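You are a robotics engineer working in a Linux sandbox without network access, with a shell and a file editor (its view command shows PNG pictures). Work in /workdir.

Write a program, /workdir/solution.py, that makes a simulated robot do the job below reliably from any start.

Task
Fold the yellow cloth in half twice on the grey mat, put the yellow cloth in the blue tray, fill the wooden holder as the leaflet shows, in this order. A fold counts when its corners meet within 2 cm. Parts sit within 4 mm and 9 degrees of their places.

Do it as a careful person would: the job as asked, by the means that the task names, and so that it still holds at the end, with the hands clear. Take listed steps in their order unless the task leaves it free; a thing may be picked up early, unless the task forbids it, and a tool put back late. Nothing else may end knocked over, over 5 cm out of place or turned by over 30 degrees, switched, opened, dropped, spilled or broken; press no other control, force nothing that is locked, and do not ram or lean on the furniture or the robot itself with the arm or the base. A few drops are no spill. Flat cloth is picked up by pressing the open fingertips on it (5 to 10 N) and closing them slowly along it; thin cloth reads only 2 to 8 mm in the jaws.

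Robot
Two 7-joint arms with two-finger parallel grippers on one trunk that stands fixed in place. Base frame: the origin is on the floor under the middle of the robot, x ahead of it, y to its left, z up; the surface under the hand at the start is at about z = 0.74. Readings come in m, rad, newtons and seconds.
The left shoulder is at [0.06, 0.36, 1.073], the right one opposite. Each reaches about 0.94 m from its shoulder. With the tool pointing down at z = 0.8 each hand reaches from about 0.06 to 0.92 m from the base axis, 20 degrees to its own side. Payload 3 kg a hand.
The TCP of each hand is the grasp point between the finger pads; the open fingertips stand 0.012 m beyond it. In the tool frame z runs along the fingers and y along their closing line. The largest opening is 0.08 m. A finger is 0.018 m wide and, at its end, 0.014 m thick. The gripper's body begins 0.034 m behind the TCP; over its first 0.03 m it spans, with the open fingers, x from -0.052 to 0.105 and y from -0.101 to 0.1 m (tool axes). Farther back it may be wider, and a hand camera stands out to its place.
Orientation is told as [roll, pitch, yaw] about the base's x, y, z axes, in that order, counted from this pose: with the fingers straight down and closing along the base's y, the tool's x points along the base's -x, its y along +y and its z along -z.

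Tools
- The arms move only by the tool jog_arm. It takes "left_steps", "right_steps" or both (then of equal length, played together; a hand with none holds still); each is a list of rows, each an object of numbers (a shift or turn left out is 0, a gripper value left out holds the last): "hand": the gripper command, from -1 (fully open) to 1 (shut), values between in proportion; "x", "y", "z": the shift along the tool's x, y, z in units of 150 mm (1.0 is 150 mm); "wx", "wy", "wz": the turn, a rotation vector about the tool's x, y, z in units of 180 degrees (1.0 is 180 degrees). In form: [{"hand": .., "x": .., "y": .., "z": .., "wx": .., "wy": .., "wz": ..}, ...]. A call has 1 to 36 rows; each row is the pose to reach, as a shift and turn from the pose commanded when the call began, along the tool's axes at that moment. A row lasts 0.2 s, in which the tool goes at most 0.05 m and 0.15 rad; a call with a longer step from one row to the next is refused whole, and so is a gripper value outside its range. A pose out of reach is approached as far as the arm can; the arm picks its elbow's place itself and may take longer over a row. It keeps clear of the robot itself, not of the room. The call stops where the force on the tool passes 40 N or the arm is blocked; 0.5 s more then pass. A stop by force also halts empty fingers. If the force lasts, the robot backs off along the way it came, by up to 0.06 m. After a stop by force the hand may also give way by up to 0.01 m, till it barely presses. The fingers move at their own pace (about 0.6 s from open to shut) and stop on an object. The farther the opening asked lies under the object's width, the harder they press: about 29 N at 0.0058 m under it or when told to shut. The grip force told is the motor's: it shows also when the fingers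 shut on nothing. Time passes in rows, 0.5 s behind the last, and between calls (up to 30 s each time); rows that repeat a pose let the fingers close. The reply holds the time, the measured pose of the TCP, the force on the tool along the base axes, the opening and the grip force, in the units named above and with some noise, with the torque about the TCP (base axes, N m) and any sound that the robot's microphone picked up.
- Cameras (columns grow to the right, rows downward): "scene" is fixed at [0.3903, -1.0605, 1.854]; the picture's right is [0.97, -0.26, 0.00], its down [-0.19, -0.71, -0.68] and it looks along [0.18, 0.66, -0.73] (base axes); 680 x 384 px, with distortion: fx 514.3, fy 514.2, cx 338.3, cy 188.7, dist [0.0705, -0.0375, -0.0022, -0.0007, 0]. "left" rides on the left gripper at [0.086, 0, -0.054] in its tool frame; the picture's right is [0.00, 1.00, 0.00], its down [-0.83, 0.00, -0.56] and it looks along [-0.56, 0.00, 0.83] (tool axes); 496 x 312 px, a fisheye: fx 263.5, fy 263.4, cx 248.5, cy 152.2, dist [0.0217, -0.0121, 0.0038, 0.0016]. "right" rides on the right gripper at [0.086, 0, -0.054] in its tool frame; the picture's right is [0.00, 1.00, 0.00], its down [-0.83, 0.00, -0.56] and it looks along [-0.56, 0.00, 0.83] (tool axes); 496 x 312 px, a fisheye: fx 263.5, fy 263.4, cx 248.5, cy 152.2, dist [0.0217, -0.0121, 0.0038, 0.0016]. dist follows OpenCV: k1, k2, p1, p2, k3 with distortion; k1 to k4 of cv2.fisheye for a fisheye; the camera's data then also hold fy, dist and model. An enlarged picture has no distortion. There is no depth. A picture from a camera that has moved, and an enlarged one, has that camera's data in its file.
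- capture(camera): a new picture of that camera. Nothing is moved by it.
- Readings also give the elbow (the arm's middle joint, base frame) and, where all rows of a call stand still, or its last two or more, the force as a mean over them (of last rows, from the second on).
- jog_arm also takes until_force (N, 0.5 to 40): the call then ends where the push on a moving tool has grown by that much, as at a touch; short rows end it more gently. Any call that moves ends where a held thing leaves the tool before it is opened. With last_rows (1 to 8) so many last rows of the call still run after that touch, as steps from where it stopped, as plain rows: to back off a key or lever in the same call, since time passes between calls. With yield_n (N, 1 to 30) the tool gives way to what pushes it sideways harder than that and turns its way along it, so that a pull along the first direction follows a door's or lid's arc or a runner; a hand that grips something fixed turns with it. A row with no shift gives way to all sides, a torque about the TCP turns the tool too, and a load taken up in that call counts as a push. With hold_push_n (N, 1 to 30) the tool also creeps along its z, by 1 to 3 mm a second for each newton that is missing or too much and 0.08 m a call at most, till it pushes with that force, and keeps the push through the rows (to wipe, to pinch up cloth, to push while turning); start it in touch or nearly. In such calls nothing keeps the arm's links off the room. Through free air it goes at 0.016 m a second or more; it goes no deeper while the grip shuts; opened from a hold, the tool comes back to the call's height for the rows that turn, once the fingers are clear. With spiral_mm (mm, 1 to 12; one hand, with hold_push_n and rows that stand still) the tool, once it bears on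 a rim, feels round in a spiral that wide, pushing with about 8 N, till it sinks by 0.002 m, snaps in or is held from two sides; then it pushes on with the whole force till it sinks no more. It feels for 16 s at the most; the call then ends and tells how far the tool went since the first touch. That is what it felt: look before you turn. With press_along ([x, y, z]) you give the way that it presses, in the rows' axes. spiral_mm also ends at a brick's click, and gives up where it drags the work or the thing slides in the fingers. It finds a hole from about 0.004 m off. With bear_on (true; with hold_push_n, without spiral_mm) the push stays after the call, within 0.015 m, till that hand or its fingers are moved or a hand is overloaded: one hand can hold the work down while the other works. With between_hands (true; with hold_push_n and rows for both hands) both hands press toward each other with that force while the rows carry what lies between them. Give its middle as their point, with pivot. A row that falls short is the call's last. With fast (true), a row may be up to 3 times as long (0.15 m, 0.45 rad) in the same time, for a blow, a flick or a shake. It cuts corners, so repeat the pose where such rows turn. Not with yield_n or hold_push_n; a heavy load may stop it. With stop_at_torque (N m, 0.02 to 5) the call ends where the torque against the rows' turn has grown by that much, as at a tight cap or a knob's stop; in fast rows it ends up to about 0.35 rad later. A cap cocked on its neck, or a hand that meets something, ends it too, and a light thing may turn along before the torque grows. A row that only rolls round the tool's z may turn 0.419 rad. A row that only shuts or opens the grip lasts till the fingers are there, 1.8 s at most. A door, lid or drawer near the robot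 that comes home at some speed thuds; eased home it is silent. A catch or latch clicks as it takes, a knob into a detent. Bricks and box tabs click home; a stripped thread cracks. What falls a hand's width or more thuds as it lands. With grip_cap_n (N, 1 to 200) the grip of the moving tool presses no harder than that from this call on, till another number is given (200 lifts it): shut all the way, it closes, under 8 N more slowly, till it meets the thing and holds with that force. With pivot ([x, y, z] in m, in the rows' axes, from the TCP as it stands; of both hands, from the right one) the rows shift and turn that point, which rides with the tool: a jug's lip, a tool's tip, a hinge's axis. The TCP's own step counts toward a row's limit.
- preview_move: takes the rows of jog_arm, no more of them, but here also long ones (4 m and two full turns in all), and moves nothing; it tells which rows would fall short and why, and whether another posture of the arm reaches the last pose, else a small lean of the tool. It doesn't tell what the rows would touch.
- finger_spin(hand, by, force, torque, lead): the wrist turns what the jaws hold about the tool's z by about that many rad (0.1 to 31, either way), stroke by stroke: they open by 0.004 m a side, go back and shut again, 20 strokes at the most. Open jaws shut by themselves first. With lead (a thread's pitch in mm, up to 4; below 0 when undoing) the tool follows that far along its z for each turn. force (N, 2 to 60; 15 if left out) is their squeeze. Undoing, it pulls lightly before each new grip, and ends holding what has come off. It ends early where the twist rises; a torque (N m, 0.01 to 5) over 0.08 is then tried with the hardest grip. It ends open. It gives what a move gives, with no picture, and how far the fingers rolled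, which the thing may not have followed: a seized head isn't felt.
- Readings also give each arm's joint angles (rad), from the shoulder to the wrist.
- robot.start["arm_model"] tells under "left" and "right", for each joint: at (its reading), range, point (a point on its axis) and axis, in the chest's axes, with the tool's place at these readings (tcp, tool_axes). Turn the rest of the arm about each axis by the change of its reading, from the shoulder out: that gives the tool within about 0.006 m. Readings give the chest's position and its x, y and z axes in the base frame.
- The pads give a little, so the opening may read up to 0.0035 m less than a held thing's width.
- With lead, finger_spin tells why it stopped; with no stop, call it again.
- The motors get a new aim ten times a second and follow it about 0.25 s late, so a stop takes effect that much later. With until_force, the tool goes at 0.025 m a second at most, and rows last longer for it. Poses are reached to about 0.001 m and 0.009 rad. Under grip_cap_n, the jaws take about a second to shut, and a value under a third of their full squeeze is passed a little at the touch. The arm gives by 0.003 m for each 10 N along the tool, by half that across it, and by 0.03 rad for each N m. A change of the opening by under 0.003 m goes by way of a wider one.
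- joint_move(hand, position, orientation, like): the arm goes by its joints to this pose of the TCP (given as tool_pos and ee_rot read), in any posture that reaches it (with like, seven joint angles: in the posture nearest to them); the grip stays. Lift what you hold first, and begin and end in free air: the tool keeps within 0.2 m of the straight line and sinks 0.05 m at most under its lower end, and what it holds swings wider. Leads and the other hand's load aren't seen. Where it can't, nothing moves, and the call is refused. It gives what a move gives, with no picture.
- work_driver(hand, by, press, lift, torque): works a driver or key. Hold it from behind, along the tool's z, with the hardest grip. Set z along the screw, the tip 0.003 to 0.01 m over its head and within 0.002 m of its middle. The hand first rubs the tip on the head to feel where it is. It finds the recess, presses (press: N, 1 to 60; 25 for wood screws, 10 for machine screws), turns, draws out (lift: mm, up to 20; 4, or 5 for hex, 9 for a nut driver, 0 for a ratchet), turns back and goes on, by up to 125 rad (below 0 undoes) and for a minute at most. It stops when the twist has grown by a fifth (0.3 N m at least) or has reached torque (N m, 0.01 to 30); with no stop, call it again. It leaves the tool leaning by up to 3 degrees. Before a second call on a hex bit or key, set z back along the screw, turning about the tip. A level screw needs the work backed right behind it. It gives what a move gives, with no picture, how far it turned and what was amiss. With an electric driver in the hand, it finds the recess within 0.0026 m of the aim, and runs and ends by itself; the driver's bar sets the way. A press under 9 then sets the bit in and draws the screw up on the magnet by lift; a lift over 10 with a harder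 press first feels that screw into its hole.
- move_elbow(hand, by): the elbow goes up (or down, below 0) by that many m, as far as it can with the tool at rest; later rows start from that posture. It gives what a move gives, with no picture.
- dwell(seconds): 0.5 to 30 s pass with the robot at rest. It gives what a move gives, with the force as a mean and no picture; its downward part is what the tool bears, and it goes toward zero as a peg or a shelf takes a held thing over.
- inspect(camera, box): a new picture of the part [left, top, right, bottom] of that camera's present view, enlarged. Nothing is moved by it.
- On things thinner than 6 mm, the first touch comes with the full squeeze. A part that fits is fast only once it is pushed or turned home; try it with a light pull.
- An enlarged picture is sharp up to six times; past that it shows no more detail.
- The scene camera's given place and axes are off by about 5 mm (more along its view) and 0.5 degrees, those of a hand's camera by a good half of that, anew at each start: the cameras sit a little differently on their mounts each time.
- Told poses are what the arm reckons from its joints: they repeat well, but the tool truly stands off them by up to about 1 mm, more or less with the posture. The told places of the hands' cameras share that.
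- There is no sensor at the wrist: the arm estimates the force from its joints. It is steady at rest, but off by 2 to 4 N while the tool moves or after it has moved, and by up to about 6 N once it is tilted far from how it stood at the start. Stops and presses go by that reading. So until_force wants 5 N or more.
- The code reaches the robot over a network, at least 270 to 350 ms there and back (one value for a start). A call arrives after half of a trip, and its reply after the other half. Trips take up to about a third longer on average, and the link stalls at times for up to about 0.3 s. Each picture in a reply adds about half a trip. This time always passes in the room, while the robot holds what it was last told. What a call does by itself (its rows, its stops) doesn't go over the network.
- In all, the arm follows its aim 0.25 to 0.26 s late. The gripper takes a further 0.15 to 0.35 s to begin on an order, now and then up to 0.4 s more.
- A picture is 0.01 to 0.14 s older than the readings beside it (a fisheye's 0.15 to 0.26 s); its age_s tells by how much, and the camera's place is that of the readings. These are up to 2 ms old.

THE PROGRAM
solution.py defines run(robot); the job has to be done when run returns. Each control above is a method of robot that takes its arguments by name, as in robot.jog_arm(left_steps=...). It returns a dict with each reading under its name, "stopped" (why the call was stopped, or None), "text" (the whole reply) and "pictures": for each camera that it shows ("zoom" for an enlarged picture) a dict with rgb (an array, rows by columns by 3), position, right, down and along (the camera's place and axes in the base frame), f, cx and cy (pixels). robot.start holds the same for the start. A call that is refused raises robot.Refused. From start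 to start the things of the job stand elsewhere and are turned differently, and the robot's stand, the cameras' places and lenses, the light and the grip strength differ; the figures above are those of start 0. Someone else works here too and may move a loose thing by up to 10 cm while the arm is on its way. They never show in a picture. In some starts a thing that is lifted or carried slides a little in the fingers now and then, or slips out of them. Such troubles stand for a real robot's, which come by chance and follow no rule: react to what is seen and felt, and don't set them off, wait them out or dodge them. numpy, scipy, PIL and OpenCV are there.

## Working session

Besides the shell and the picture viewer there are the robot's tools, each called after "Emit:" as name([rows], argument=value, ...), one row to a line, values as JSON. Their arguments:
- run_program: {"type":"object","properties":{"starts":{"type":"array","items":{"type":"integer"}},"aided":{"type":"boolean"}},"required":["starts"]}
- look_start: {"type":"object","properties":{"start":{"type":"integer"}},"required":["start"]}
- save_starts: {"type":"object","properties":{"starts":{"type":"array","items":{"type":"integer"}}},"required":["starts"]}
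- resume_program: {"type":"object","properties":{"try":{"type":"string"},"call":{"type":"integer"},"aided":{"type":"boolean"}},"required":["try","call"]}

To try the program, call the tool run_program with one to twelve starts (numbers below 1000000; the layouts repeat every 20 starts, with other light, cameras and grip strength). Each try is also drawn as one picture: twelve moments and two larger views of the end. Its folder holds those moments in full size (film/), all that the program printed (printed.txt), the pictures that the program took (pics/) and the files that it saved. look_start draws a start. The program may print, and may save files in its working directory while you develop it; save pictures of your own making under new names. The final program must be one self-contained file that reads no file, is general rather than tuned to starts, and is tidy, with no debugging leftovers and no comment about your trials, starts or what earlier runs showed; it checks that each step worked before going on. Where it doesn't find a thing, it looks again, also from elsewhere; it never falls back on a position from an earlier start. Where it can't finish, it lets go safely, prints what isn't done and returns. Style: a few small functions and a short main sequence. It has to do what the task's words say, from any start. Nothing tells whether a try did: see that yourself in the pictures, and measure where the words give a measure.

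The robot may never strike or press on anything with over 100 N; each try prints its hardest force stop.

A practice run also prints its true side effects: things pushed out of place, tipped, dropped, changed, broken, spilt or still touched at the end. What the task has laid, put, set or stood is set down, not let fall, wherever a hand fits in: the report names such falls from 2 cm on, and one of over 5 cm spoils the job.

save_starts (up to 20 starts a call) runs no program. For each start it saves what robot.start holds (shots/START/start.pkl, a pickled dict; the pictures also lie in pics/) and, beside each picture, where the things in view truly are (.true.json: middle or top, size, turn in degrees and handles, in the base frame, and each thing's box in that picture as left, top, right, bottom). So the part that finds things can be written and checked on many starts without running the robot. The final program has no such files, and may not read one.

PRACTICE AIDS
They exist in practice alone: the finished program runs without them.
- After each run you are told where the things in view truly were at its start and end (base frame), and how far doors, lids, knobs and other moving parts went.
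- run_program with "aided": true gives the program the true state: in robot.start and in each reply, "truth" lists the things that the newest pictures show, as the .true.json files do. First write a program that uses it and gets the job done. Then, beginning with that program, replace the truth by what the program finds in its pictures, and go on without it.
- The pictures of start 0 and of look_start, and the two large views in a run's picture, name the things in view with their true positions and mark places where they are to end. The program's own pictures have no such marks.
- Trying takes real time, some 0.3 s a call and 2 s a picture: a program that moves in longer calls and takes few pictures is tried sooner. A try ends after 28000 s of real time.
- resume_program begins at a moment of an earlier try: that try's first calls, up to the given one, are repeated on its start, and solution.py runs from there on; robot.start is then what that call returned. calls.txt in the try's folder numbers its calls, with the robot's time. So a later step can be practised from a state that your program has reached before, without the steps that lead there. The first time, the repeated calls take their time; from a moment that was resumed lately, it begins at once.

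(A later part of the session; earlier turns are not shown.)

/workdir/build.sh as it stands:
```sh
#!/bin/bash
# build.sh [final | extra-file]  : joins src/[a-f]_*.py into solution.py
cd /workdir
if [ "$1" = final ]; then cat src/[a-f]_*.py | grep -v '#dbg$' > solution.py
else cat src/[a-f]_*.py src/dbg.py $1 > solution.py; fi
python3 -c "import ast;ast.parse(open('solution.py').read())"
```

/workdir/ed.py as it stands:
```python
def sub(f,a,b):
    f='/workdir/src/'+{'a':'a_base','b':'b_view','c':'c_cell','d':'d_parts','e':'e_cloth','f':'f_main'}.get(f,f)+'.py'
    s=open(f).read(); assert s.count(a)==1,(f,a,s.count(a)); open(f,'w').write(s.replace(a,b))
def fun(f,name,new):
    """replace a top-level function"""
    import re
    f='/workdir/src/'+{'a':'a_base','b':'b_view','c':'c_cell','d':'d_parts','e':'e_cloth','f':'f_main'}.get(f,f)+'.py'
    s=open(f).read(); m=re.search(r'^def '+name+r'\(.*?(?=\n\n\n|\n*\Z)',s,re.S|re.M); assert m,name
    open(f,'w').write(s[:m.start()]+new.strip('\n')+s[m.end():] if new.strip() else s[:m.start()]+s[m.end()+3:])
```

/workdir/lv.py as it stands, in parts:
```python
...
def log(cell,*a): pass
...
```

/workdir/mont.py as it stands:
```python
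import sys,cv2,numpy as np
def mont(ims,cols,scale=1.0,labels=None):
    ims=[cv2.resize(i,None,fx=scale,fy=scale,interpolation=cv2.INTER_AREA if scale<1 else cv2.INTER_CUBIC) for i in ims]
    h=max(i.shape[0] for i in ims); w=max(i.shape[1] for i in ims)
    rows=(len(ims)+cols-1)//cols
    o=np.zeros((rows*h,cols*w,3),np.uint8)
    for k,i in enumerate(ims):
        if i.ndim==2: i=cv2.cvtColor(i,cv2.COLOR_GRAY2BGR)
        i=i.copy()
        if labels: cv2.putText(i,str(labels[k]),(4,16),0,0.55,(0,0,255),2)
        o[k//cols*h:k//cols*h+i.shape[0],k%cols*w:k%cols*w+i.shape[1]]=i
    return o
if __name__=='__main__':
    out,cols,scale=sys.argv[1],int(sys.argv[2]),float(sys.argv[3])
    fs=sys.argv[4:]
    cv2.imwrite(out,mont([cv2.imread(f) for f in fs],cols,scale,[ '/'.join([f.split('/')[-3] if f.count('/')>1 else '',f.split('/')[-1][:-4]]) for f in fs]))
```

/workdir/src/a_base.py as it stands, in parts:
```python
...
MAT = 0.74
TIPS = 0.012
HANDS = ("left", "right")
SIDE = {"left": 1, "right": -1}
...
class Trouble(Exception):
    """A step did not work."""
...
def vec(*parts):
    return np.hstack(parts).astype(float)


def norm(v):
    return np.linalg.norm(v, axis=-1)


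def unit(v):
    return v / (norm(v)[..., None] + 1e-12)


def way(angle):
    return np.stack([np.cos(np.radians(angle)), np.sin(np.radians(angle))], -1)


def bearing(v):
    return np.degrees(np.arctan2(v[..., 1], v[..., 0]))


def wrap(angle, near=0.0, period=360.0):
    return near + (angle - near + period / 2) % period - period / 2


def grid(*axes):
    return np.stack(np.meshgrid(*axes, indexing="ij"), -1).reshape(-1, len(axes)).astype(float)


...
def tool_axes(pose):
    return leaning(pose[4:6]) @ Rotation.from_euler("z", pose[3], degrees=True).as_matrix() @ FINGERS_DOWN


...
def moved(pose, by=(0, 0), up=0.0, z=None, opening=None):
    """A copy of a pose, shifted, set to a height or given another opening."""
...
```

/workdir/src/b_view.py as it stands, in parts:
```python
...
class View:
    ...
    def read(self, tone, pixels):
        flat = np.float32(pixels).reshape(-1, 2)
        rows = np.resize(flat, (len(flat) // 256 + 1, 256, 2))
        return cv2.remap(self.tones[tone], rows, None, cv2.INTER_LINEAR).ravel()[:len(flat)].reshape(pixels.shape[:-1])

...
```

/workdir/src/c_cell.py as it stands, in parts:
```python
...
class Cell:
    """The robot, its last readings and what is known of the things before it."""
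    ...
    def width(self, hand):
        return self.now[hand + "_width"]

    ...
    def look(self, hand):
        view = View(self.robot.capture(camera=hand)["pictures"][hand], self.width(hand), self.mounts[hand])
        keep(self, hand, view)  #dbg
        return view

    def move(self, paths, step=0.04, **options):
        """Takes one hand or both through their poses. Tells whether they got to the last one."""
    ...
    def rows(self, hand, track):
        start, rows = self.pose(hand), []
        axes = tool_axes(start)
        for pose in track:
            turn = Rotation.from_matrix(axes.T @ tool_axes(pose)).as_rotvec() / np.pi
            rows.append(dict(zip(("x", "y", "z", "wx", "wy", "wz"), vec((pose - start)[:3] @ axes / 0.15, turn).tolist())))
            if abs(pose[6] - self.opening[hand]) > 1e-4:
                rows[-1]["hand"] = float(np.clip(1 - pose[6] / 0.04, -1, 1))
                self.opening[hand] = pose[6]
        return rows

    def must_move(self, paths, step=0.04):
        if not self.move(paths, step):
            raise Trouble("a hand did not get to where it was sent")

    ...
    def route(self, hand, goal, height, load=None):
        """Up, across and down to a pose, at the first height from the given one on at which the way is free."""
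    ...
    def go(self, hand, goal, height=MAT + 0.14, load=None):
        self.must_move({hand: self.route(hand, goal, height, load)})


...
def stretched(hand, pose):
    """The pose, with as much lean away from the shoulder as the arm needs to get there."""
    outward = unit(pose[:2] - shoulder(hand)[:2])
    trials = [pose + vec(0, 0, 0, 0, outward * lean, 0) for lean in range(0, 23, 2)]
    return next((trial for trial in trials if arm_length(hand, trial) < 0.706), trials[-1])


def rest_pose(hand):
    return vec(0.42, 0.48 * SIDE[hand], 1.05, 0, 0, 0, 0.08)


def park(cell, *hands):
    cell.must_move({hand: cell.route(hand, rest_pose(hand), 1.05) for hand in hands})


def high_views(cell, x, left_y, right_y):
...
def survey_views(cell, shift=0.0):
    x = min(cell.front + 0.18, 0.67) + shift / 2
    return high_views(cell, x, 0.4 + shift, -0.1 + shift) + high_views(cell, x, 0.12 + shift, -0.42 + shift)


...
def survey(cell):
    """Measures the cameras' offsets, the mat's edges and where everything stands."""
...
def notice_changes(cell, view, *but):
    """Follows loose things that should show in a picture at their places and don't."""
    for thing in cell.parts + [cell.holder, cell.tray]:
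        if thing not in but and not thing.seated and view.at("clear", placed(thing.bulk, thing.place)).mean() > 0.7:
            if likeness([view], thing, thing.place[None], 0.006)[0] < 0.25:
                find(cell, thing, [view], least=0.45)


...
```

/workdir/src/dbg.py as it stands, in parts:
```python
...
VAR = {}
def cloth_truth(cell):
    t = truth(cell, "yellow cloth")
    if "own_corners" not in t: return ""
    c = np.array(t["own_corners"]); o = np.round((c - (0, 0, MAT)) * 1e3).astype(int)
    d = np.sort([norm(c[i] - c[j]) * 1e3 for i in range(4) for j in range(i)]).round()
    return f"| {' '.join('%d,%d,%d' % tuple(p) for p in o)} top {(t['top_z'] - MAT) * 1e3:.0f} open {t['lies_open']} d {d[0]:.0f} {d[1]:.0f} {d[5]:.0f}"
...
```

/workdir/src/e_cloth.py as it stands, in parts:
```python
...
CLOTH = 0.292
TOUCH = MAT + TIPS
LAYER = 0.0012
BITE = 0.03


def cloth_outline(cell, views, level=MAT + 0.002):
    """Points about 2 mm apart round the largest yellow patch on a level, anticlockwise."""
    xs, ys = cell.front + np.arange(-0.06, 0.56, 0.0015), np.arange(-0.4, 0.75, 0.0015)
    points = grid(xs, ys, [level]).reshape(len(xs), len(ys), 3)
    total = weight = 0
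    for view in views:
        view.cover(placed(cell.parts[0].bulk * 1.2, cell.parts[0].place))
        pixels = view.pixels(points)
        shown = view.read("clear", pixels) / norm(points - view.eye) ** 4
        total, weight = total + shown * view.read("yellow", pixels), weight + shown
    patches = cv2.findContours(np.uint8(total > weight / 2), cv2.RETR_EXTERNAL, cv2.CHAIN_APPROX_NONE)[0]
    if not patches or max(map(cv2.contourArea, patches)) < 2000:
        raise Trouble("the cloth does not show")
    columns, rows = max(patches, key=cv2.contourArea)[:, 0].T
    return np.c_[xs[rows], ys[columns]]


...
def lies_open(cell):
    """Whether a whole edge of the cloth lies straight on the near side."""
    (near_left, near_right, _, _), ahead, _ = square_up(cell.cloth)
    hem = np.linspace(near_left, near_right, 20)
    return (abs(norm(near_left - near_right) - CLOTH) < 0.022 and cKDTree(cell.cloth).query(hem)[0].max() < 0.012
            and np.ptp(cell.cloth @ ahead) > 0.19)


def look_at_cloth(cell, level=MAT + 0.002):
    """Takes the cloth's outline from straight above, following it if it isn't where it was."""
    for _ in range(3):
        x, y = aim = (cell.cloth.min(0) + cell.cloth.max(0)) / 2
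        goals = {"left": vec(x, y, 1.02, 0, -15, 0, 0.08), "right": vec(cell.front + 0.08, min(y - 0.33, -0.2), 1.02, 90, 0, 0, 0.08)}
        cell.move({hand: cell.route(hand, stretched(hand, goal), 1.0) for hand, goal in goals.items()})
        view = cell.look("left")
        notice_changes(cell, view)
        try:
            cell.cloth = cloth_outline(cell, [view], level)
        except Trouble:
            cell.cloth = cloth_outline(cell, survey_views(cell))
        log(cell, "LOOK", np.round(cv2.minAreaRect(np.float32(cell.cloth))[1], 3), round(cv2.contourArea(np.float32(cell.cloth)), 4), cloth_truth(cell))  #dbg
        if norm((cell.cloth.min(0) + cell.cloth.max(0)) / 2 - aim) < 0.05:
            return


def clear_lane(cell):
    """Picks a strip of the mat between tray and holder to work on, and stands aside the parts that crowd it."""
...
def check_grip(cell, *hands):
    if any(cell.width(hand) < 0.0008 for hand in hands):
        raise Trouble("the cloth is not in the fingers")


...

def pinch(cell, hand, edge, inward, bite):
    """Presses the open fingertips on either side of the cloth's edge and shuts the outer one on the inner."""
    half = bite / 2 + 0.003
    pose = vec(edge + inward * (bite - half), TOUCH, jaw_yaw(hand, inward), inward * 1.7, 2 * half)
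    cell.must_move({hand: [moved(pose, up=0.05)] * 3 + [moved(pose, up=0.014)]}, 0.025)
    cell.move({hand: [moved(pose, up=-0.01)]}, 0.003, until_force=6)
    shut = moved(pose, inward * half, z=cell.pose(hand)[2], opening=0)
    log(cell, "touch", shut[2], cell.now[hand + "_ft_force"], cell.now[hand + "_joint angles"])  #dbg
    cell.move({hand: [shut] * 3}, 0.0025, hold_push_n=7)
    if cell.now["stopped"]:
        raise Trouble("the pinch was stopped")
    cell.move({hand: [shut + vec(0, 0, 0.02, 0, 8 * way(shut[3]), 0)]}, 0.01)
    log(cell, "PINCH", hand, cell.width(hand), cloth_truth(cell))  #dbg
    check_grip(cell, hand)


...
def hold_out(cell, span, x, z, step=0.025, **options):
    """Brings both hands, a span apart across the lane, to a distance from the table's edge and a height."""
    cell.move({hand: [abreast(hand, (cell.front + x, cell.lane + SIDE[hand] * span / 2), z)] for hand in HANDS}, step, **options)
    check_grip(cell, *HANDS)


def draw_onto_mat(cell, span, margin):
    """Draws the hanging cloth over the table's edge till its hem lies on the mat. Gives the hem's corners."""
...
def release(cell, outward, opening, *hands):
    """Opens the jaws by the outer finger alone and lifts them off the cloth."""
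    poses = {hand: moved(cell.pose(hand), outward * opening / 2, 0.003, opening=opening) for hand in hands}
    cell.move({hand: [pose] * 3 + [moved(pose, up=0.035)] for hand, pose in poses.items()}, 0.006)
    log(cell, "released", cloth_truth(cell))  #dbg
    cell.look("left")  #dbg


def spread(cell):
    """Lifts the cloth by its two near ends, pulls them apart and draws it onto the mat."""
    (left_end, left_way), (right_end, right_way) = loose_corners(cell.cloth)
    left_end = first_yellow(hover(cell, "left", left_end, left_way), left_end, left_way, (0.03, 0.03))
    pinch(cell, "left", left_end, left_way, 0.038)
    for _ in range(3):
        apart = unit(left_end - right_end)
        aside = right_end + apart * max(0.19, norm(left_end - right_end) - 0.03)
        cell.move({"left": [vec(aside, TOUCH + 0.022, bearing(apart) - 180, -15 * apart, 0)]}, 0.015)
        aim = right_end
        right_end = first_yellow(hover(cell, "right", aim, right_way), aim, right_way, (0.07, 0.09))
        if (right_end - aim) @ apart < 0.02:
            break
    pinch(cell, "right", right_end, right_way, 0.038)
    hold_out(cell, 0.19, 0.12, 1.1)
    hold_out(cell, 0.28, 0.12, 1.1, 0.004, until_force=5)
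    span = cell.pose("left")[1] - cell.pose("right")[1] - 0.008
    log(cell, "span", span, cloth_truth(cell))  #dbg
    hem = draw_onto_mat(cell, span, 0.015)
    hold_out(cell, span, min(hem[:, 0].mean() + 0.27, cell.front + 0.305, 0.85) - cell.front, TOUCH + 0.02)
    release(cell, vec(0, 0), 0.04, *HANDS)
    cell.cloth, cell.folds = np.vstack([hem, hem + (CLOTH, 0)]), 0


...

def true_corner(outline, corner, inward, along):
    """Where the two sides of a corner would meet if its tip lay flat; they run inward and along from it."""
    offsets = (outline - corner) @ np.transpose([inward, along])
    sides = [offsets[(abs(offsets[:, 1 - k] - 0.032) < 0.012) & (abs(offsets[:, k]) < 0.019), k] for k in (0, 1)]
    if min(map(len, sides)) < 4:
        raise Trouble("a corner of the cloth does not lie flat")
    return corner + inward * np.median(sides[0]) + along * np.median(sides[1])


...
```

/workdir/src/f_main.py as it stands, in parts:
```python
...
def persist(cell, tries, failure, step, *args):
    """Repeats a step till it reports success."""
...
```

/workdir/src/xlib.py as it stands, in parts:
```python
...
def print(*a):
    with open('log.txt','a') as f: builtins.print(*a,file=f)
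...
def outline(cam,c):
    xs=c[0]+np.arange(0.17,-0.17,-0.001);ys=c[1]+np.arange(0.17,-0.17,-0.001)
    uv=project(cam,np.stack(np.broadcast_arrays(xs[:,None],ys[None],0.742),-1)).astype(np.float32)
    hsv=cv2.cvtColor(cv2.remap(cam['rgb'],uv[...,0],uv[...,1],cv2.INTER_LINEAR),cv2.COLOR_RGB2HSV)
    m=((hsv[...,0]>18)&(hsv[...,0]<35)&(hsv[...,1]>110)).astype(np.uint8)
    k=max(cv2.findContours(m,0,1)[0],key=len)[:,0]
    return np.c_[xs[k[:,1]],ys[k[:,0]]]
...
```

```bash
cd /workdir && cp src/e_cloth.py old_e_cloth_v2.py && python3 - <<'E'
from ed import *
for n in 'pinch_beside lay_edge smooth push_out clamp'.split(): fun('e',n,'')
sub('e','''LAYER = 0.0012
BITE = 0.03
''','''OVERHANG = 0.013
INSET = 0.012
''')
fun('e','look_at_cloth','''
def look_at_cloth(cell, hand="left"):
    """Takes the cloth's outline from straight above, following it if it isn't where it was."""
    for _ in range(3):
        aim = (cell.cloth.min(0) + cell.cloth.max(0)) / 2
        goals = {other: vec(cell.front + 0.08, SIDE[other] * max(SIDE[other] * aim[1] + 0.33, 0.2), 1.02, -90 * SIDE[other], 0, 0, 0.08)
                 for other in HANDS}
        goals[hand] = vec(aim, 1.02, 0, -15, 0, 0.08)
        cell.move({each: cell.route(each, stretched(each, goal), 1.0) for each, goal in goals.items()})
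        view = cell.look(hand)
        notice_changes(cell, view)
        try:
            cell.cloth = cloth_outline(cell, [view])
        except Trouble:
            cell.cloth = cloth_outline(cell, survey_views(cell))
        log(cell, "LOOK", np.round(cv2.minAreaRect(np.float32(cell.cloth))[1], 3), round(cv2.contourArea(np.float32(cell.cloth)), 4), cloth_truth(cell))  #dbg
        if norm((cell.cloth.min(0) + cell.cloth.max(0)) / 2 - aim) < 0.05:
            return
''')
sub('e','def cloth_outline(cell, views, level=MAT + 0.002):\n    """Points about 2 mm apart round the largest yellow patch on a level, anticlockwise."""','def cloth_outline(cell, views):\n    """Points about 2 mm apart round the largest yellow patch on the mat, anticlockwise."""')
sub('e','grid(xs, ys, [level])','grid(xs, ys, [MAT + 0.002])')
sub('e','def pinch(cell, hand, edge, inward, bite):','def pinch(cell, hand, edge, inward, bite=0.038):')
sub('e','left_way, 0.038)','left_way)'); sub('e','right_way, 0.038)','right_way)')
sub('e','''    cell.look("left")  #dbg


def spread''','''

def spread''')
s=open('src/e_cloth.py').read(); s=s[:s.index('def true_corner')]
s+='''def hem_corners(outline):
    """The two near corners, left and right, as they would lie if their tips lay flat."""
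    tips = np.array([outline[np.argmax(outline @ (-1, SIDE[hand]))] for hand in HANDS])
    corners = []
    for hand, tip in zip(HANDS, tips):
        ways = way(bearing(tips[0] - tips[1]) - vec(90, 90 + 90 * SIDE[hand]))
        offsets = (outline - tip) @ ways.T
        sides = [offsets[(abs(offsets[:, 1 - k] - 0.032) < 0.012) & (abs(offsets[:, k]) < 0.019), k] for k in (0, 1)]
        if min(map(len, sides)) < 4:
            raise Trouble("a corner of the cloth does not lie flat")
        corners.append(tip + [np.median(side) for side in sides] @ ways)
    return np.array(corners)


def at_edge(cell, x, y, z, yaw, lean, opening):
    """The pose with the tip of the near finger's pad x beyond the table's edge and z above the mat."""
    pose = vec(cell.front + x, y, MAT + z, yaw, lean * way(np.sin(np.radians(2 * yaw)) * -30), opening)
    pose[:3] += tool_axes(pose) @ (0, -np.sign(yaw) * opening / 2, -TIPS)
    return pose


def along_edge(cell, holds, *steps):
    """Paths through steps (x, z, lean, opening) at the table's edge, for hands that keep their (y, yaw)."""
    return {hand: [at_edge(cell, x, y, z, yaw, *rest) for x, z, *rest in steps] for hand, (y, yaw) in holds.items()}


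def feel_edge(cell):
    """Finds the table's edge exactly, by a light touch."""
    start, end = along_edge(cell, {"left": (cell.lane + 0.1, -90)}, (-0.012, -0.008, 25, 0.08), (0.02, -0.008, 25, 0.08))["left"]
    cell.go("left", start)
    if not cell.move({"left": [end]}, 0.002, until_force=5):
        cell.front += 0.02 + cell.pose("left")[0] - end[0]
    log(cell, "edge felt", cell.front)  #dbg
    cell.move({"left": [start]})


def scoop(cell, holds):
    """Takes the hem where it juts over the table's edge: the near finger rises under it and the far one shuts on that."""
    starts = along_edge(cell, holds, (-0.025, -0.019, 30, 0.07))
    cell.must_move({hand: cell.route(hand, start, MAT + 0.08) for hand, (start,) in starts.items()})
    log(cell, "joints", [cell.now[hand + "_joint angles"][4:6] for hand in holds], cloth_truth(cell))  #dbg
    cell.must_move(along_edge(cell, holds, *[(-0.003, -0.019, 30, 0.07)] * 2, (-0.003, 0.002, 30, 0.05), (0.002, 0.01, 30, 0.04)), 0.004)
    cell.must_move(along_edge(cell, holds, *[(0.002, 0.01, 30, 0)] * 3), 0.002)
    cell.look(next(iter(holds))); log(cell, "SCOOP", [cell.width(hand) for hand in holds], cloth_truth(cell))  #dbg
    check_grip(cell, *holds)


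def lay_hem(cell, holds, height):
    """Brings the held hem to the table's edge, lets go and strokes it down with the far finger."""
    x = VAR["more"]
    cell.must_move(along_edge(cell, holds, (x, height + 0.003, 20, 0)), 0.008)
    cell.look(next(iter(holds))); log(cell, "laid", cloth_truth(cell))  #dbg
    check_grip(cell, *holds)
    cell.must_move(along_edge(cell, holds, *[(x - 0.029, height - 0.003, 12, 0.03)] * 3), 0.006)
    cell.look(next(iter(holds))); log(cell, "opened", cloth_truth(cell))  #dbg
    cell.must_move(along_edge(cell, holds, (-0.033, height - 0.006, 12, 0.03), (-0.046, height - 0.006 - VAR["wipe"], 12, 0.03), (-0.05, 0.03, 12, 0.03)), 0.005)


def over_hem(hem, *steps):
    """Paths of both shut hands through steps (distance ahead, height) from the corners of a hem."""
    return {hand: [vec(corner + (x, -INSET * SIDE[hand]), TOUCH + z, -90 * SIDE[hand], 0, -2 * SIDE[hand], 0) for x, z in steps]
            for hand, corner in zip(HANDS, hem)}


def pull_hem(cell, hem):
    """Strokes the hem's corners flat and draws them a little over the table's edge. Gives the hands' (y, yaw) there."""
    cell.must_move(over_hem(hem, (0.04, 0.004), (0.008, 0.004), (0.008, 0.016), (0.045, 0.016), (0.045, 0.008)), 0.008)
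    cell.move(over_hem(hem, (0.045, -0.006)), 0.002, until_force=5)
    cell.move({hand: [cell.pose(hand)] * 3 + [moved(cell.pose(hand), (cell.front - OVERHANG - x, 0))] * 2
               for hand, (x, _) in zip(HANDS, hem)}, 0.004, hold_push_n=4)
    cell.must_move({hand: [moved(cell.pose(hand), up=0.01)] for hand in HANDS})
    cell.look("left"); log(cell, "pulled", hem.ravel(), cloth_truth(cell))  #dbg
    return {hand: (y - INSET * SIDE[hand], -90 * SIDE[hand]) for hand, (_, y) in zip(HANDS, hem)}


def straight_hem(outline):
    hem = hem_corners(outline)
    if abs(norm(hem[0] - hem[1]) - CLOTH) > 0.02:
        raise Trouble("the hem does not lie straight")
    return hem.mean(0) + np.outer((0.5, -0.5), unit(hem[0] - hem[1]) * min(CLOTH, norm(hem[0] - hem[1])))


def fold_once(cell):
    """Takes the near edge in both hands, draws the cloth onto the mat anew and lays that edge on the other."""
    hem = straight_hem(cell.cloth)
    cell.must_move({hand: cell.route(hand, pose, 0.9) for hand, (pose,) in over_hem(hem, (0.04, 0.025)).items()})
    holds = pull_hem(cell, hem)
    scoop(cell, holds)
    span = holds["left"][0] - holds["right"][0]
    hold_out(cell, span, 0.15, 1.08)
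    draw_onto_mat(cell, span, 0.012)
    hem = straight_hem(cell.cloth)
    cell.cloth, cell.folds = np.vstack([hem, hem + (0.1, 0)]), 1
    cell.must_move(over_hem(hem, (0.16, 0.12), (0.12, 0.1), (0.07, 0.06), (0.045, 0.024)), 0.015)
    lay_hem(cell, pull_hem(cell, hem), 0.006)


def fold_again(cell):
    """Takes both layers by the near left corner and turns them like a page onto the near right corner."""
    start, end = hem_corners(cell.cloth)[:, 1] + (-0.015, 0.015)
    log(cell, "corners", hem_corners(cell.cloth).ravel())  #dbg
    scoop(cell, {"right": (start, 85)})
    cell.cloth, cell.folds = cell.cloth[cell.cloth[:, 1] < (start + end) / 2], 2
    shares = np.linspace(0, 1, 9)[1:-1]
    cell.must_move({"right": [at_edge(cell, 0.01 * share + 0.02 * up, end + (start - end) * (1 + across) / 2, 0.01 + 0.1 * up,
                                      85 - 160 * share, 30 - 10 * share + 15 * up, 0)
                              for share, (across, up) in zip(shares, way(180 * shares))]}, 0.015)
    lay_hem(cell, {"right": (end, -75)}, 0.01)


def stow(cell):
    """Takes all four layers at the near edge and lays the packet in the tray, its fold first."""
    y = hem_corners(cell.cloth)[:, 1].mean() - VAR["off"]
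    scoop(cell, {"left": (y, -90)})
    lift = (0.03, 0.08), (0.08, 0.125), (0.08, 0.18)
    cell.must_move({"left": [vec(cell.front + a, y, TOUCH + h, -90, 30, 0, 0) for a, h in lift]}, 0.015)
    cell.look("left"); log(cell, "lifted", cloth_truth(cell))  #dbg
    yaw = wrap(cell.tray.place[3], 0, 90)
    inward = way(yaw)
    arc = (0.05, 0.18, 26), (0.05, 0.135, 26), (0.01, 0.11, 26), (-0.035, 0.06, 22), (-0.05, 0.014, 16)
    cell.must_move({"left": [stretched("left", vec(cell.tray.place[:2] + inward * a, TOUCH + h, yaw - 90, inward * lean, 0))
                             for a, h, lean in arc]}, 0.015)
    cell.look("left"); log(cell, "laid", cloth_truth(cell))  #dbg
    check_grip(cell, "left")
    release(cell, -inward / 2, 0.03, "left")
    cell.cloth = cell.tray.place[None, :2]


def pat_corners(cell):
    """Strokes the loose corners of the packet in the tray and presses them down."""
    yaw = wrap(cell.tray.place[3], 0, 90)
    corner = cell.cloth[np.argmin(cell.cloth @ way(yaw + 45))]
    poses = [stretched("left", vec(corner + a * way(yaw + 45), TOUCH + h, yaw - 90, 0, 0, 0))
             for a, h in ((0.05, 0.04), (0.05, 0.018), (VAR["pat"], 0.018), (VAR["pat"], 0))]
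    cell.go("left", poses[0])
    cell.must_move({"left": poses[1:3]}, 0.008)
    cell.move({"left": poses[3:]}, 0.002, until_force=5)
    log(cell, "pat", cell.pose("left")[2])  #dbg
    cell.must_move({"left": [moved(poses[3], up=0.06)]}, 0.01)
'''
open('src/e_cloth.py','w').write(s)
E
cat > x1.py <<'E'

def run(robot):
    rng = np.random.default_rng(int(robot.start["left_tool_pos"][0] * 1e4))
    VAR.update(more=.009, wipe=float(rng.choice([0, .004])), off=float(rng.choice([.01, .025])), pat=float(rng.choice([.015, .025])))
    cell = Cell(robot); log(cell, "VAR", VAR)
    try:
        survey(cell)
        look_at_cloth(cell)
        persist(cell, 3, "lane", lambda c: clear_lane(c) or True)
        look_at_cloth(cell)
        feel_edge(cell)
        for k in range(6):
            look_at_cloth(cell, HANDS[cell.folds == 1])
            if cell.folds == 2:
                stow(cell); look_at_cloth(cell); pat_corners(cell); look_at_cloth(cell); break
            elif cell.folds == 1: fold_again(cell)
            elif lies_open(cell): fold_once(cell)
            else: spread(cell)
    except (Trouble, robot.Refused) as t:
        print("Not done:", t); log(cell, "TROUBLE", t); cell.look("left"); cell.look("right")
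E
./build.sh x1.py; python3 - <<'E'
from lv import *
class C: front=.53
print(at_edge(C,0,0,0,85,30,.07), at_edge(C,0,0,0,-90,30,.07), at_edge(C,0,0,0,-75,20,.0), at_edge(C,0,0,0,45,40,.0))
E
grep "drawn\|span\|PINCH" runs/023_start2070/log.txt | cut -c1-150; python3 lv.py 4 023/2070:10,12,14,16,20,24,26
```

```text
[ 0.5542 -0.0021  0.7679 85.     29.8761 -2.7239  0.07  ] [  0.5543   0.       0.7679 -90.      30.       0.       0.07  ] [  0.526   -0.0011   0.7513 -75.      19.3185   5.1764   0.    ] [  0.5233   0.0039   0.7492  45.      34.641  -20.       0.    ]
[76 v11] PINCH left 0.0027 | 543,35,1 598,2,1 456,-66,1 457,73,25 top 55 open 0.29 d 64 97 160
[91 v12] PINCH right 0.0082 | 529,41,1 629,13,10 484,-60,16 435,108,28 top 68 open 0.32 d 104 112 217
[98 v12] span 0.2721 | 496,269,91 473,178,1 541,226,104 500,228,353 top 357 open 0.16 d 64 130 357
[106 v14] drawn 0.04949999999999999 | 398,287,27 355,232,-110 430,230,1 569,225,163 top 167 open 0.34 d 70 134 347
[108 v16] drawn 0.025499999999999967 | 450,333,4 353,233,-97 452,224,1 569,224,189 top 193 open 0.38 d 109 140 359
[110 v18] drawn 0.025499999999999967 | 468,329,1 349,230,-89 468,221,1 569,224,203 top 207 open 0.37 d 108 149 366
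[113 v20] drawn 0.02999999999999997 | 475,328,1 347,229,-76 485,222,1 569,224,219 top 223 open 0.37 d 106 158 369
[115 v22] drawn 0.035999999999999976 | 500,322,1 340,219,-59 515,224,1 570,224,236 top 239 open 0.36 d 99 185 374
[117 v24] drawn 0.020999999999999963 | 543,321,4 345,206,-36 574,208,1 569,224,255 top 259 open 0.34 d 117 232 368
```

View /workdir/v/a.png

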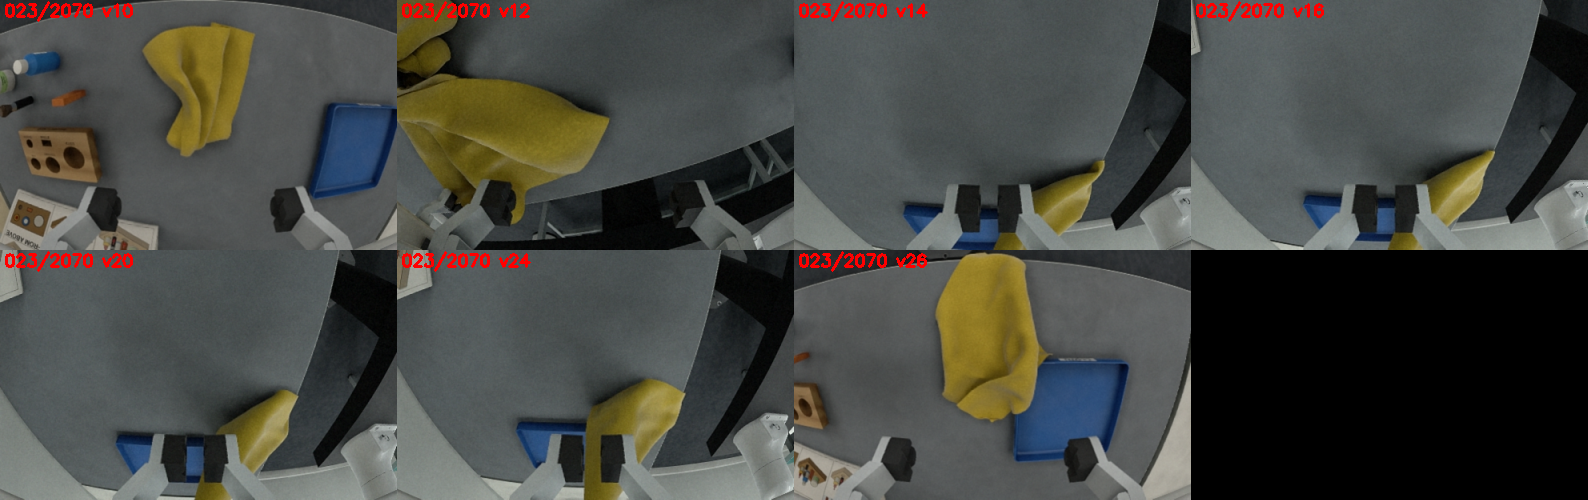

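```bash
cd /workdir && python3 - <<'E'
from ed import *
sub('c','''            rows.append(dict(zip(("x", "y", "z", "wx", "wy", "wz"), vec((pose - start)[:3] @ axes / 0.15, turn).tolist())))
            if abs(pose[6] - self.opening[hand]) > 1e-4:
                rows[-1]["hand"] = float(np.clip(1 - pose[6] / 0.04, -1, 1))
                self.opening[hand] = pose[6]
        return rows
''','''            values = vec((pose - start)[:3] @ axes / 0.15, turn, np.clip(1 - pose[6] / 0.04, -1, 1))
            rows.append(dict(zip(("x", "y", "z", "wx", "wy", "wz", "hand"), values.tolist())))
        self.opening[hand] = track[-1, 6]
        return rows

    def unwind(self, *hands):
        """Untwists the shoulder of an arm that is up in free air, if it has wound itself up."""
        for hand in hands:
            joints = self.now[hand + "_joint angles"]
            if abs(joints[0] - joints[2] * -SIDE[hand]) > 2.6:
                log(self, "UNWIND", hand, joints)  #dbg
                self.now = self.robot.joint_move(hand=hand, position=self.now[hand + "_tool_pos"], orientation=self.now[hand + "_ee_rot"],
                                                 like=[0, 0, 0, *joints[3:]])
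                log(self, "UNWOUND", self.now[hand + "_joint angles"])  #dbg
''')
sub('c','abs(joints[0] - joints[2] * -SIDE[hand]) > 2.6','abs(joints[2]) > 1.7')
sub('c','''    cell.must_move({hand: cell.route(hand, rest_pose(hand), 1.05) for hand in hands})
''','''    cell.must_move({hand: cell.route(hand, rest_pose(hand), 1.05) for hand in hands})
    cell.unwind(*hands)
''')
sub('e','''        view = cell.look(hand)
        notice_changes''','''        cell.unwind(*HANDS)
        view = cell.look(hand)
        notice_changes''')
E
./build.sh x1.py
```

```text
(no output)
```

Emit:
run_program(starts=[2122,2127,2130,2136,2139,2124,2120,2121,2123,2125], aided=true)

```text
start 2122: the program ran to its end; ended at 337 s after 144 calls; force stops 0; side effects: wiping cloth is still touched; picture: runs/031_start2122/film.png
truly, at the start (base frame, m): yellow cloth middle [0.775, 0.117, 0.758], its own corners [[0.789, 0.141, 0.745], [0.832, 0.084, 0.741], [0.676, 0.083, 0.741], [0.699, 0.249, 0.742]], 34% lying open; grey mat top [0.93, 0.095, 0.74], turned -90.0 degrees; cloth tray top [0.784, 0.411, 0.744], turned -67.0 degrees; finger cot jar middle [0.678, -0.413, 0.769], turned 155.0 degrees; cleaner bottle middle [0.667, -0.159, 0.79], turned 149.0 degrees; oil bottle middle [0.81, -0.373, 0.787], turned -108.0 degrees; dusting brush middle [0.653, -0.237, 0.787], turned -105.0 degrees; deburring stone middle [0.745, -0.16, 0.777], turned -38.0 degrees; blue tray middle [0.784, 0.411, 0.754], turned -67.0 degrees; wooden holder middle [0.855, -0.235, 0.754], turned -90.0 degrees
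truly, at the end (base frame, m): yellow cloth middle [0.755, 0.39, 0.759], its own corners [[0.671, 0.306, 0.741], [0.743, 0.424, 0.747], [0.749, 0.333, 0.745], [0.713, 0.372, 0.762]], 31% lying open; grey mat top [0.93, 0.095, 0.74], turned -90.0 degrees; cloth tray top [0.784, 0.411, 0.744], turned -67.0 degrees; finger cot jar middle [0.678, -0.413, 0.769], turned 155.0 degrees; cleaner bottle middle [0.722, -0.306, 0.79], turned 149.0 degrees; oil bottle middle [0.81, -0.373, 0.787], turned -108.0 degrees; dusting brush middle [0.653, -0.237, 0.787], turned -105.0 degrees; deburring stone middle [0.72, -0.175, 0.777], turned -90.0 degrees; blue tray middle [0.784, 0.411, 0.754], turned -67.0 degrees; wooden holder middle [0.855, -0.235, 0.754], turned -90.0 degrees; leaflet middle [1.071, -0.17, 0.873], turned -76.0 degrees
Not done: a hand did not get to where it was sent

start 2127: the program ran to its end; ended at 272 s after 120 calls; force stops 0; side effects: none; picture: runs/031_start2127/film.png
truly, at the start (base frame, m): yellow cloth middle [0.714, 0.106, 0.758], its own corners [[0.72, 0.129, 0.743], [0.766, 0.077, 0.741], [0.625, 0.044, 0.741], [0.611, 0.206, 0.742]], 29% lying open; grey mat top [0.88, 0.045, 0.74], turned -90.0 degrees; cloth tray top [0.828, 0.415, 0.744], turned -122.0 degrees; finger cot jar middle [0.589, -0.444, 0.769], turned 74.0 degrees; cleaner bottle middle [0.813, -0.14, 0.79], turned 68.0 degrees; oil bottle middle [0.731, -0.444, 0.787], turned 56.0 degrees; dusting brush middle [0.674, -0.264, 0.787], turned -123.0 degrees; deburring stone middle [0.719, -0.153, 0.777], turned -35.0 degrees; wooden holder middle [0.805, -0.285, 0.754], turned -90.0 degrees
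truly, at the end (base frame, m): yellow cloth middle [0.811, 0.441, 0.756], its own corners [[0.725, 0.4, 0.753], [0.734, 0.411, 0.754], [0.752, 0.45, 0.751], [0.732, 0.428, 0.773]], 24% lying open; grey mat top [0.88, 0.045, 0.74], turned -90.0 degrees; cloth tray top [0.834, 0.416, 0.744], turned -121.0 degrees; finger cot jar middle [0.589, -0.444, 0.769], turned 74.0 degrees; cleaner bottle middle [0.813, -0.14, 0.79], turned 68.0 degrees; oil bottle middle [0.731, -0.444, 0.787], turned 56.0 degrees; dusting brush middle [0.674, -0.264, 0.787], turned -123.0 degrees; deburring stone middle [0.719, -0.153, 0.777], turned -35.0 degrees; blue tray middle [0.834, 0.416, 0.754], turned -121.0 degrees; wooden holder middle [0.805, -0.285, 0.754], turned -90.0 degrees

start 2130: the program ran to its end; ended at 224 s after 113 calls; force stops 0; side effects: none; picture: runs/031_start2130/film.png
truly, at the start (base frame, m): yellow cloth middle [0.545, 0.014, 0.757], its own corners [[0.543, 0.034, 0.741], [0.598, 0.002, 0.741], [0.456, -0.066, 0.741], [0.435, 0.106, 0.741]], 31% lying open; grey mat top [0.73, 0.045, 0.74], turned -90.0 degrees; cloth tray top [0.653, 0.371, 0.744], turned -89.0 degrees; finger cot jar middle [0.489, -0.409, 0.769], turned -170.0 degrees; cleaner bottle middle [0.465, -0.264, 0.79], turned -43.0 degrees; oil bottle middle [0.421, -0.466, 0.787], turned 9.0 degrees; dusting brush middle [0.538, -0.342, 0.787], turned -114.0 degrees; deburring stone middle [0.567, -0.164, 0.777], turned -81.0 degrees; blue tray middle [0.653, 0.371, 0.754], turned -89.0 degrees; wooden holder middle [0.655, -0.285, 0.754], turned -90.0 degrees
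truly, at the end (base frame, m): yellow cloth middle [0.413, 0.089, 0.736], its own corners [[0.355, 0.233, 0.715], [0.362, -0.052, 0.702], [0.371, -0.057, 0.698], [0.38, 0.227, 0.707]], 45% lying open; grey mat top [0.73, 0.045, 0.74], turned -90.0 degrees; cloth tray top [0.653, 0.371, 0.744], turned -89.0 degrees; finger cot jar middle [0.489, -0.409, 0.769], turned -170.0 degrees; cleaner bottle middle [0.465, -0.264, 0.79], turned -43.0 degrees; oil bottle middle [0.421, -0.466, 0.787], turned 9.0 degrees; dusting brush middle [0.538, -0.342, 0.787], turned -114.0 degrees; deburring stone middle [0.527, -0.206, 0.777], turned -91.0 degrees; blue tray middle [0.653, 0.371, 0.754], turned -89.0 degrees
Not done: a hand did not get to where it was sent

start 2136: the program ran to its end; ended at 385 s after 170 calls; force stops 1, the hardest at 40 N; side effects: none; picture: runs/031_start2136/film.png
truly, at the start (base frame, m): yellow cloth middle [0.607, -0.014, 0.756], its own corners [[0.604, 0.008, 0.741], [0.661, -0.028, 0.741], [0.534, -0.109, 0.741], [0.497, 0.073, 0.742]], 29% lying open; grey mat top [0.78, -0.005, 0.74], turned -90.0 degrees; cloth tray top [0.63, 0.327, 0.744], turned -78.0 degrees; finger cot jar middle [0.653, -0.475, 0.769], turned 14.0 degrees; cleaner bottle middle [0.552, -0.192, 0.79], turned -171.0 degrees; oil bottle middle [0.464, -0.518, 0.787], turned 0.0 degrees; dusting brush middle [0.614, -0.318, 0.787], turned -117.0 degrees; deburring stone middle [0.51, -0.255, 0.777], turned -47.0 degrees; wooden holder middle [0.705, -0.335, 0.754], turned -90.0 degrees
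truly, at the end (base frame, m): yellow cloth middle [0.599, 0.336, 0.754], its own corners [[0.582, 0.267, 0.761], [0.58, 0.282, 0.754], [0.573, 0.279, 0.745], [0.566, 0.29, 0.745]], 23% lying open; grey mat top [0.78, -0.005, 0.74], turned -90.0 degrees; cloth tray top [0.63, 0.327, 0.744], turned -78.0 degrees; finger cot jar middle [0.653, -0.475, 0.769], turned 14.0 degrees; cleaner bottle middle [0.539, -0.377, 0.79], turned -169.0 degrees; oil bottle middle [0.464, -0.518, 0.787], turned 0.0 degrees; dusting brush middle [0.614, -0.318, 0.787], turned -117.0 degrees; deburring stone middle [0.51, -0.255, 0.777], turned -47.0 degrees; blue tray middle [0.63, 0.327, 0.754], turned -78.0 degrees; wooden holder middle [0.705, -0.335, 0.754], turned -90.0 degrees

start 2139: the program ran to its end; ended at 157 s after 80 calls; force stops 0; side effects: none; picture: runs/031_start2139/film.png
truly, at the start (base frame, m): yellow cloth middle [0.671, 0.134, 0.756], its own corners [[0.673, 0.147, 0.741], [0.726, 0.101, 0.741], [0.581, 0.062, 0.741], [0.579, 0.25, 0.742]], 31% lying open; grey mat top [0.83, 0.095, 0.74], turned -90.0 degrees; cloth tray top [0.609, 0.399, 0.744], turned -90.0 degrees; finger cot jar middle [0.673, 0.001, 0.769], turned 28.0 degrees; cleaner bottle middle [0.599, -0.38, 0.79], turned 5.0 degrees; oil bottle middle [0.605, -0.175, 0.787], turned -165.0 degrees; dusting brush middle [0.632, -0.301, 0.787], turned -110.0 degrees; deburring stone middle [0.619, -0.227, 0.777], turned -85.0 degrees; blue tray middle [0.609, 0.399, 0.754], turned -90.0 degrees; wooden holder middle [0.755, -0.235, 0.754], turned -90.0 degrees
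truly, at the end (base frame, m): yellow cloth middle [0.617, 0.129, 0.741], its own corners [[0.469, 0.278, 0.74], [0.471, -0.011, 0.75], [0.755, -0.017, 0.755], [0.75, 0.261, 0.754]], 99% lying open; grey mat top [0.83, 0.095, 0.74], turned -90.0 degrees; cloth tray top [0.609, 0.399, 0.744], turned -90.0 degrees; finger cot jar middle [0.697, -0.417, 0.769], turned 28.0 degrees; cleaner bottle middle [0.599, -0.38, 0.79], turned 5.0 degrees; oil bottle middle [0.605, -0.175, 0.787], turned -165.0 degrees; dusting brush middle [0.632, -0.301, 0.787], turned -110.0 degrees; deburring stone middle [0.619, -0.227, 0.777], turned -85.0 degrees; blue tray middle [0.609, 0.399, 0.754], turned -90.0 degrees; wooden holder middle [0.755, -0.235, 0.754], turned -90.0 degrees
Not done: a hand did not get to where it was sent

start 2124: the program ran to its end; ended at 291 s after 126 calls; force stops 0; side effects: none; picture: runs/031_start2124/film.png
truly, at the start (base frame, m): yellow cloth middle [0.791, 0.09, 0.76], its own corners [[0.798, 0.121, 0.743], [0.859, 0.069, 0.741], [0.714, 0.002, 0.741], [0.701, 0.204, 0.741]], 32% lying open; grey mat top [0.93, 0.095, 0.74], turned -90.0 degrees; cloth tray top [0.787, 0.4, 0.744], turned -93.0 degrees; finger cot jar middle [0.867, -0.398, 0.769], turned -125.0 degrees; cleaner bottle middle [0.632, -0.199, 0.79], turned -25.0 degrees; oil bottle middle [0.695, -0.168, 0.787], turned 44.0 degrees; dusting brush middle [0.742, -0.327, 0.787], turned -81.0 degrees; deburring stone middle [0.787, -0.079, 0.777], turned -64.0 degrees; blue tray middle [0.787, 0.4, 0.754], turned -93.0 degrees
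truly, at the end (base frame, m): yellow cloth middle [0.777, 0.427, 0.755], its own corners [[0.694, 0.371, 0.748], [0.699, 0.377, 0.746], [0.774, 0.365, 0.745], [0.758, 0.371, 0.756]], 22% lying open; grey mat top [0.93, 0.095, 0.74], turned -90.0 degrees; cloth tray top [0.787, 0.4, 0.744], turned -93.0 degrees; finger cot jar middle [0.867, -0.398, 0.769], turned -125.0 degrees; cleaner bottle middle [0.632, -0.199, 0.79], turned -25.0 degrees; oil bottle middle [0.695, -0.168, 0.787], turned 44.0 degrees; dusting brush middle [0.742, -0.327, 0.787], turned -81.0 degrees; deburring stone middle [0.724, -0.246, 0.777], turned 61.0 degrees; blue tray middle [0.787, 0.4, 0.754], turned -93.0 degrees; wooden holder middle [0.855, -0.235, 0.754], turned -90.0 degrees

start 2120: the program ran to its end; ended at 130 s after 68 calls; force stops 0; side effects: wiping cloth is still touched; picture: runs/031_start2120/film.png
truly, at the start (base frame, m): yellow cloth middle [0.63, 0.098, 0.755], its own corners [[0.652, 0.12, 0.741], [0.682, 0.06, 0.741], [0.52, 0.056, 0.741], [0.588, 0.225, 0.743]], 27% lying open; grey mat top [0.78, 0.045, 0.74], turned -90.0 degrees; cloth tray top [0.591, 0.393, 0.744], turned -106.0 degrees; finger cot jar middle [0.632, -0.468, 0.769], turned -78.0 degrees; cleaner bottle middle [0.516, -0.148, 0.79], turned -97.0 degrees; oil bottle middle [0.49, -0.287, 0.787], turned -133.0 degrees; dusting brush middle [0.547, -0.328, 0.787], turned -91.0 degrees; deburring stone middle [0.575, -0.149, 0.777], turned -40.0 degrees; wooden holder middle [0.705, -0.285, 0.754], turned -90.0 degrees
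truly, at the end (base frame, m): yellow cloth middle [0.625, 0.179, 0.755], its own corners [[0.656, 0.134, 0.741], [0.685, 0.061, 0.765], [0.489, 0.195, 0.741], [0.593, 0.302, 0.745]], 28% lying open; grey mat top [0.78, 0.045, 0.74], turned -90.0 degrees; cloth tray top [0.602, 0.413, 0.744], turned -103.0 degrees; finger cot jar middle [0.632, -0.468, 0.769], turned -78.0 degrees; cleaner bottle middle [0.509, -0.196, 0.79], turned -97.0 degrees; oil bottle middle [0.49, -0.287, 0.787], turned -133.0 degrees; dusting brush middle [0.547, -0.328, 0.787], turned -91.0 degrees; deburring stone middle [0.577, -0.255, 0.777], turned -89.0 degrees; blue tray middle [0.602, 0.413, 0.754], turned -103.0 degrees
Not done: a hand did not get to where it was sent

start 2121: the program ran to its end; ended at 348 s after 151 calls; force stops 0; side effects: none; picture: runs/031_start2121/film.png
truly, at the start (base frame, m): yellow cloth middle [0.671, 0.027, 0.755], its own corners [[0.684, 0.049, 0.741], [0.73, -0.003, 0.741], [0.573, -0.042, 0.741], [0.593, 0.153, 0.741]], 33% lying open; grey mat top [0.83, 0.045, 0.74], turned -90.0 degrees; cloth tray top [0.809, 0.371, 0.744], turned -60.0 degrees; finger cot jar middle [0.766, -0.073, 0.769], turned 50.0 degrees; cleaner bottle middle [0.549, -0.289, 0.79], turned 106.0 degrees; oil bottle middle [0.519, -0.123, 0.787], turned -96.0 degrees; dusting brush middle [0.633, -0.369, 0.787], turned -100.0 degrees; deburring stone middle [0.546, -0.211, 0.777], turned -104.0 degrees; blue tray middle [0.809, 0.371, 0.754], turned -60.0 degrees; wooden holder middle [0.755, -0.285, 0.754], turned -90.0 degrees
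truly, at the end (base frame, m): yellow cloth middle [0.784, 0.382, 0.757], its own corners [[0.786, 0.281, 0.756], [0.792, 0.313, 0.745], [0.776, 0.322, 0.745], [0.756, 0.397, 0.763]], 24% lying open; grey mat top [0.83, 0.045, 0.74], turned -90.0 degrees; cloth tray top [0.809, 0.371, 0.744], turned -60.0 degrees; finger cot jar middle [0.785, -0.464, 0.769], turned 50.0 degrees; cleaner bottle middle [0.549, -0.289, 0.79], turned 106.0 degrees; oil bottle middle [0.626, -0.195, 0.787], turned -96.0 degrees; dusting brush middle [0.633, -0.369, 0.787], turned -100.0 degrees; deburring stone middle [0.546, -0.211, 0.777], turned -104.0 degrees; blue tray middle [0.809, 0.371, 0.754], turned -60.0 degrees; wooden holder middle [0.755, -0.285, 0.754], turned -90.0 degrees

start 2123: the program ran to its end; ended at 301 s after 149 calls; force stops 0; side effects: wiping cloth is still touched; picture: runs/031_start2123/film.png
truly, at the start (base frame, m): yellow cloth middle [0.722, 0.027, 0.757], its own corners [[0.718, 0.045, 0.741], [0.781, 0.016, 0.741], [0.678, -0.082, 0.741], [0.595, 0.093, 0.742]], 31% lying open; grey mat top [0.88, 0.045, 0.74], turned -90.0 degrees; cloth tray top [0.845, 0.363, 0.744], turned -110.0 degrees; finger cot jar middle [0.654, -0.267, 0.769], turned 81.0 degrees; cleaner bottle middle [0.592, -0.069, 0.79], turned -98.0 degrees; oil bottle middle [0.709, -0.173, 0.787], turned 44.0 degrees; dusting brush middle [0.686, -0.36, 0.787], turned -86.0 degrees; deburring stone middle [0.594, -0.198, 0.777], turned -65.0 degrees; wooden holder middle [0.805, -0.285, 0.754], turned -90.0 degrees
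truly, at the end (base frame, m): yellow cloth middle [0.716, 0.084, 0.752], its own corners [[0.744, 0.194, 0.75], [0.802, 0.005, 0.773], [0.704, 0.01, 0.741], [0.569, 0.12, 0.77]], 38% lying open; grey mat top [0.88, 0.045, 0.74], turned -90.0 degrees; finger cot jar middle [0.654, -0.267, 0.769], turned 81.0 degrees; cleaner bottle middle [0.635, -0.445, 0.79], turned -93.0 degrees; oil bottle middle [0.736, -0.455, 0.787], turned 41.0 degrees; dusting brush middle [0.686, -0.36, 0.787], turned -86.0 degrees; deburring stone middle [0.594, -0.198, 0.777], turned -65.0 degrees; wooden holder middle [0.805, -0.285, 0.754], turned -90.0 degrees; leaflet middle [1.056, -0.201, 0.873], turned -75.0 degrees; blue tray middle [0.845, 0.363, 0.754], turned -110.0 degrees
Trying again: the cleaner bottle slipped
Not done: a hand did not get to where it was sent

start 2125: the program ran to its end; ended at 348 s after 161 calls; force stops 0; side effects: wiping cloth is still touched; picture: runs/031_start2125/film.png
truly, at the start (base frame, m): yellow cloth middle [0.725, 0.081, 0.757], its own corners [[0.713, 0.115, 0.745], [0.777, 0.083, 0.741], [0.685, -0.024, 0.741], [0.592, 0.135, 0.742]], 30% lying open; grey mat top [0.83, 0.045, 0.74], turned -90.0 degrees; cloth tray top [0.794, 0.265, 0.744], turned -90.0 degrees; finger cot jar middle [0.604, -0.414, 0.769], turned -152.0 degrees; cleaner bottle middle [0.625, -0.064, 0.79], turned 98.0 degrees; oil bottle middle [0.596, -0.239, 0.787], turned 154.0 degrees; dusting brush middle [0.55, -0.321, 0.787], turned -109.0 degrees; deburring stone middle [0.652, -0.243, 0.777], turned -70.0 degrees; wooden holder middle [0.755, -0.285, 0.754], turned -90.0 degrees
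truly, at the end (base frame, m): yellow cloth middle [0.603, -0.136, 0.946], its own corners [[0.545, -0.112, 0.959], [0.592, -0.163, 1.03], [0.647, -0.171, 0.826], [0.599, -0.138, 0.781]], 11% lying open; grey mat top [0.83, 0.045, 0.74], turned -90.0 degrees; cloth tray top [0.794, 0.265, 0.744], turned -90.0 degrees; finger cot jar middle [0.604, -0.414, 0.769], turned -152.0 degrees; cleaner bottle middle [0.697, -0.465, 0.79], turned 98.0 degrees; oil bottle middle [0.629, -0.326, 0.787], turned 154.0 degrees; dusting brush middle [0.55, -0.321, 0.787], turned -109.0 degrees; deburring stone middle [0.797, -0.456, 0.777], turned -89.0 degrees; wooden holder middle [0.755, -0.285, 0.754], turned -90.0 degrees; blue tray middle [0.794, 0.265, 0.754], turned -90.0 degrees
Not done: the cloth is not in the fingers
```

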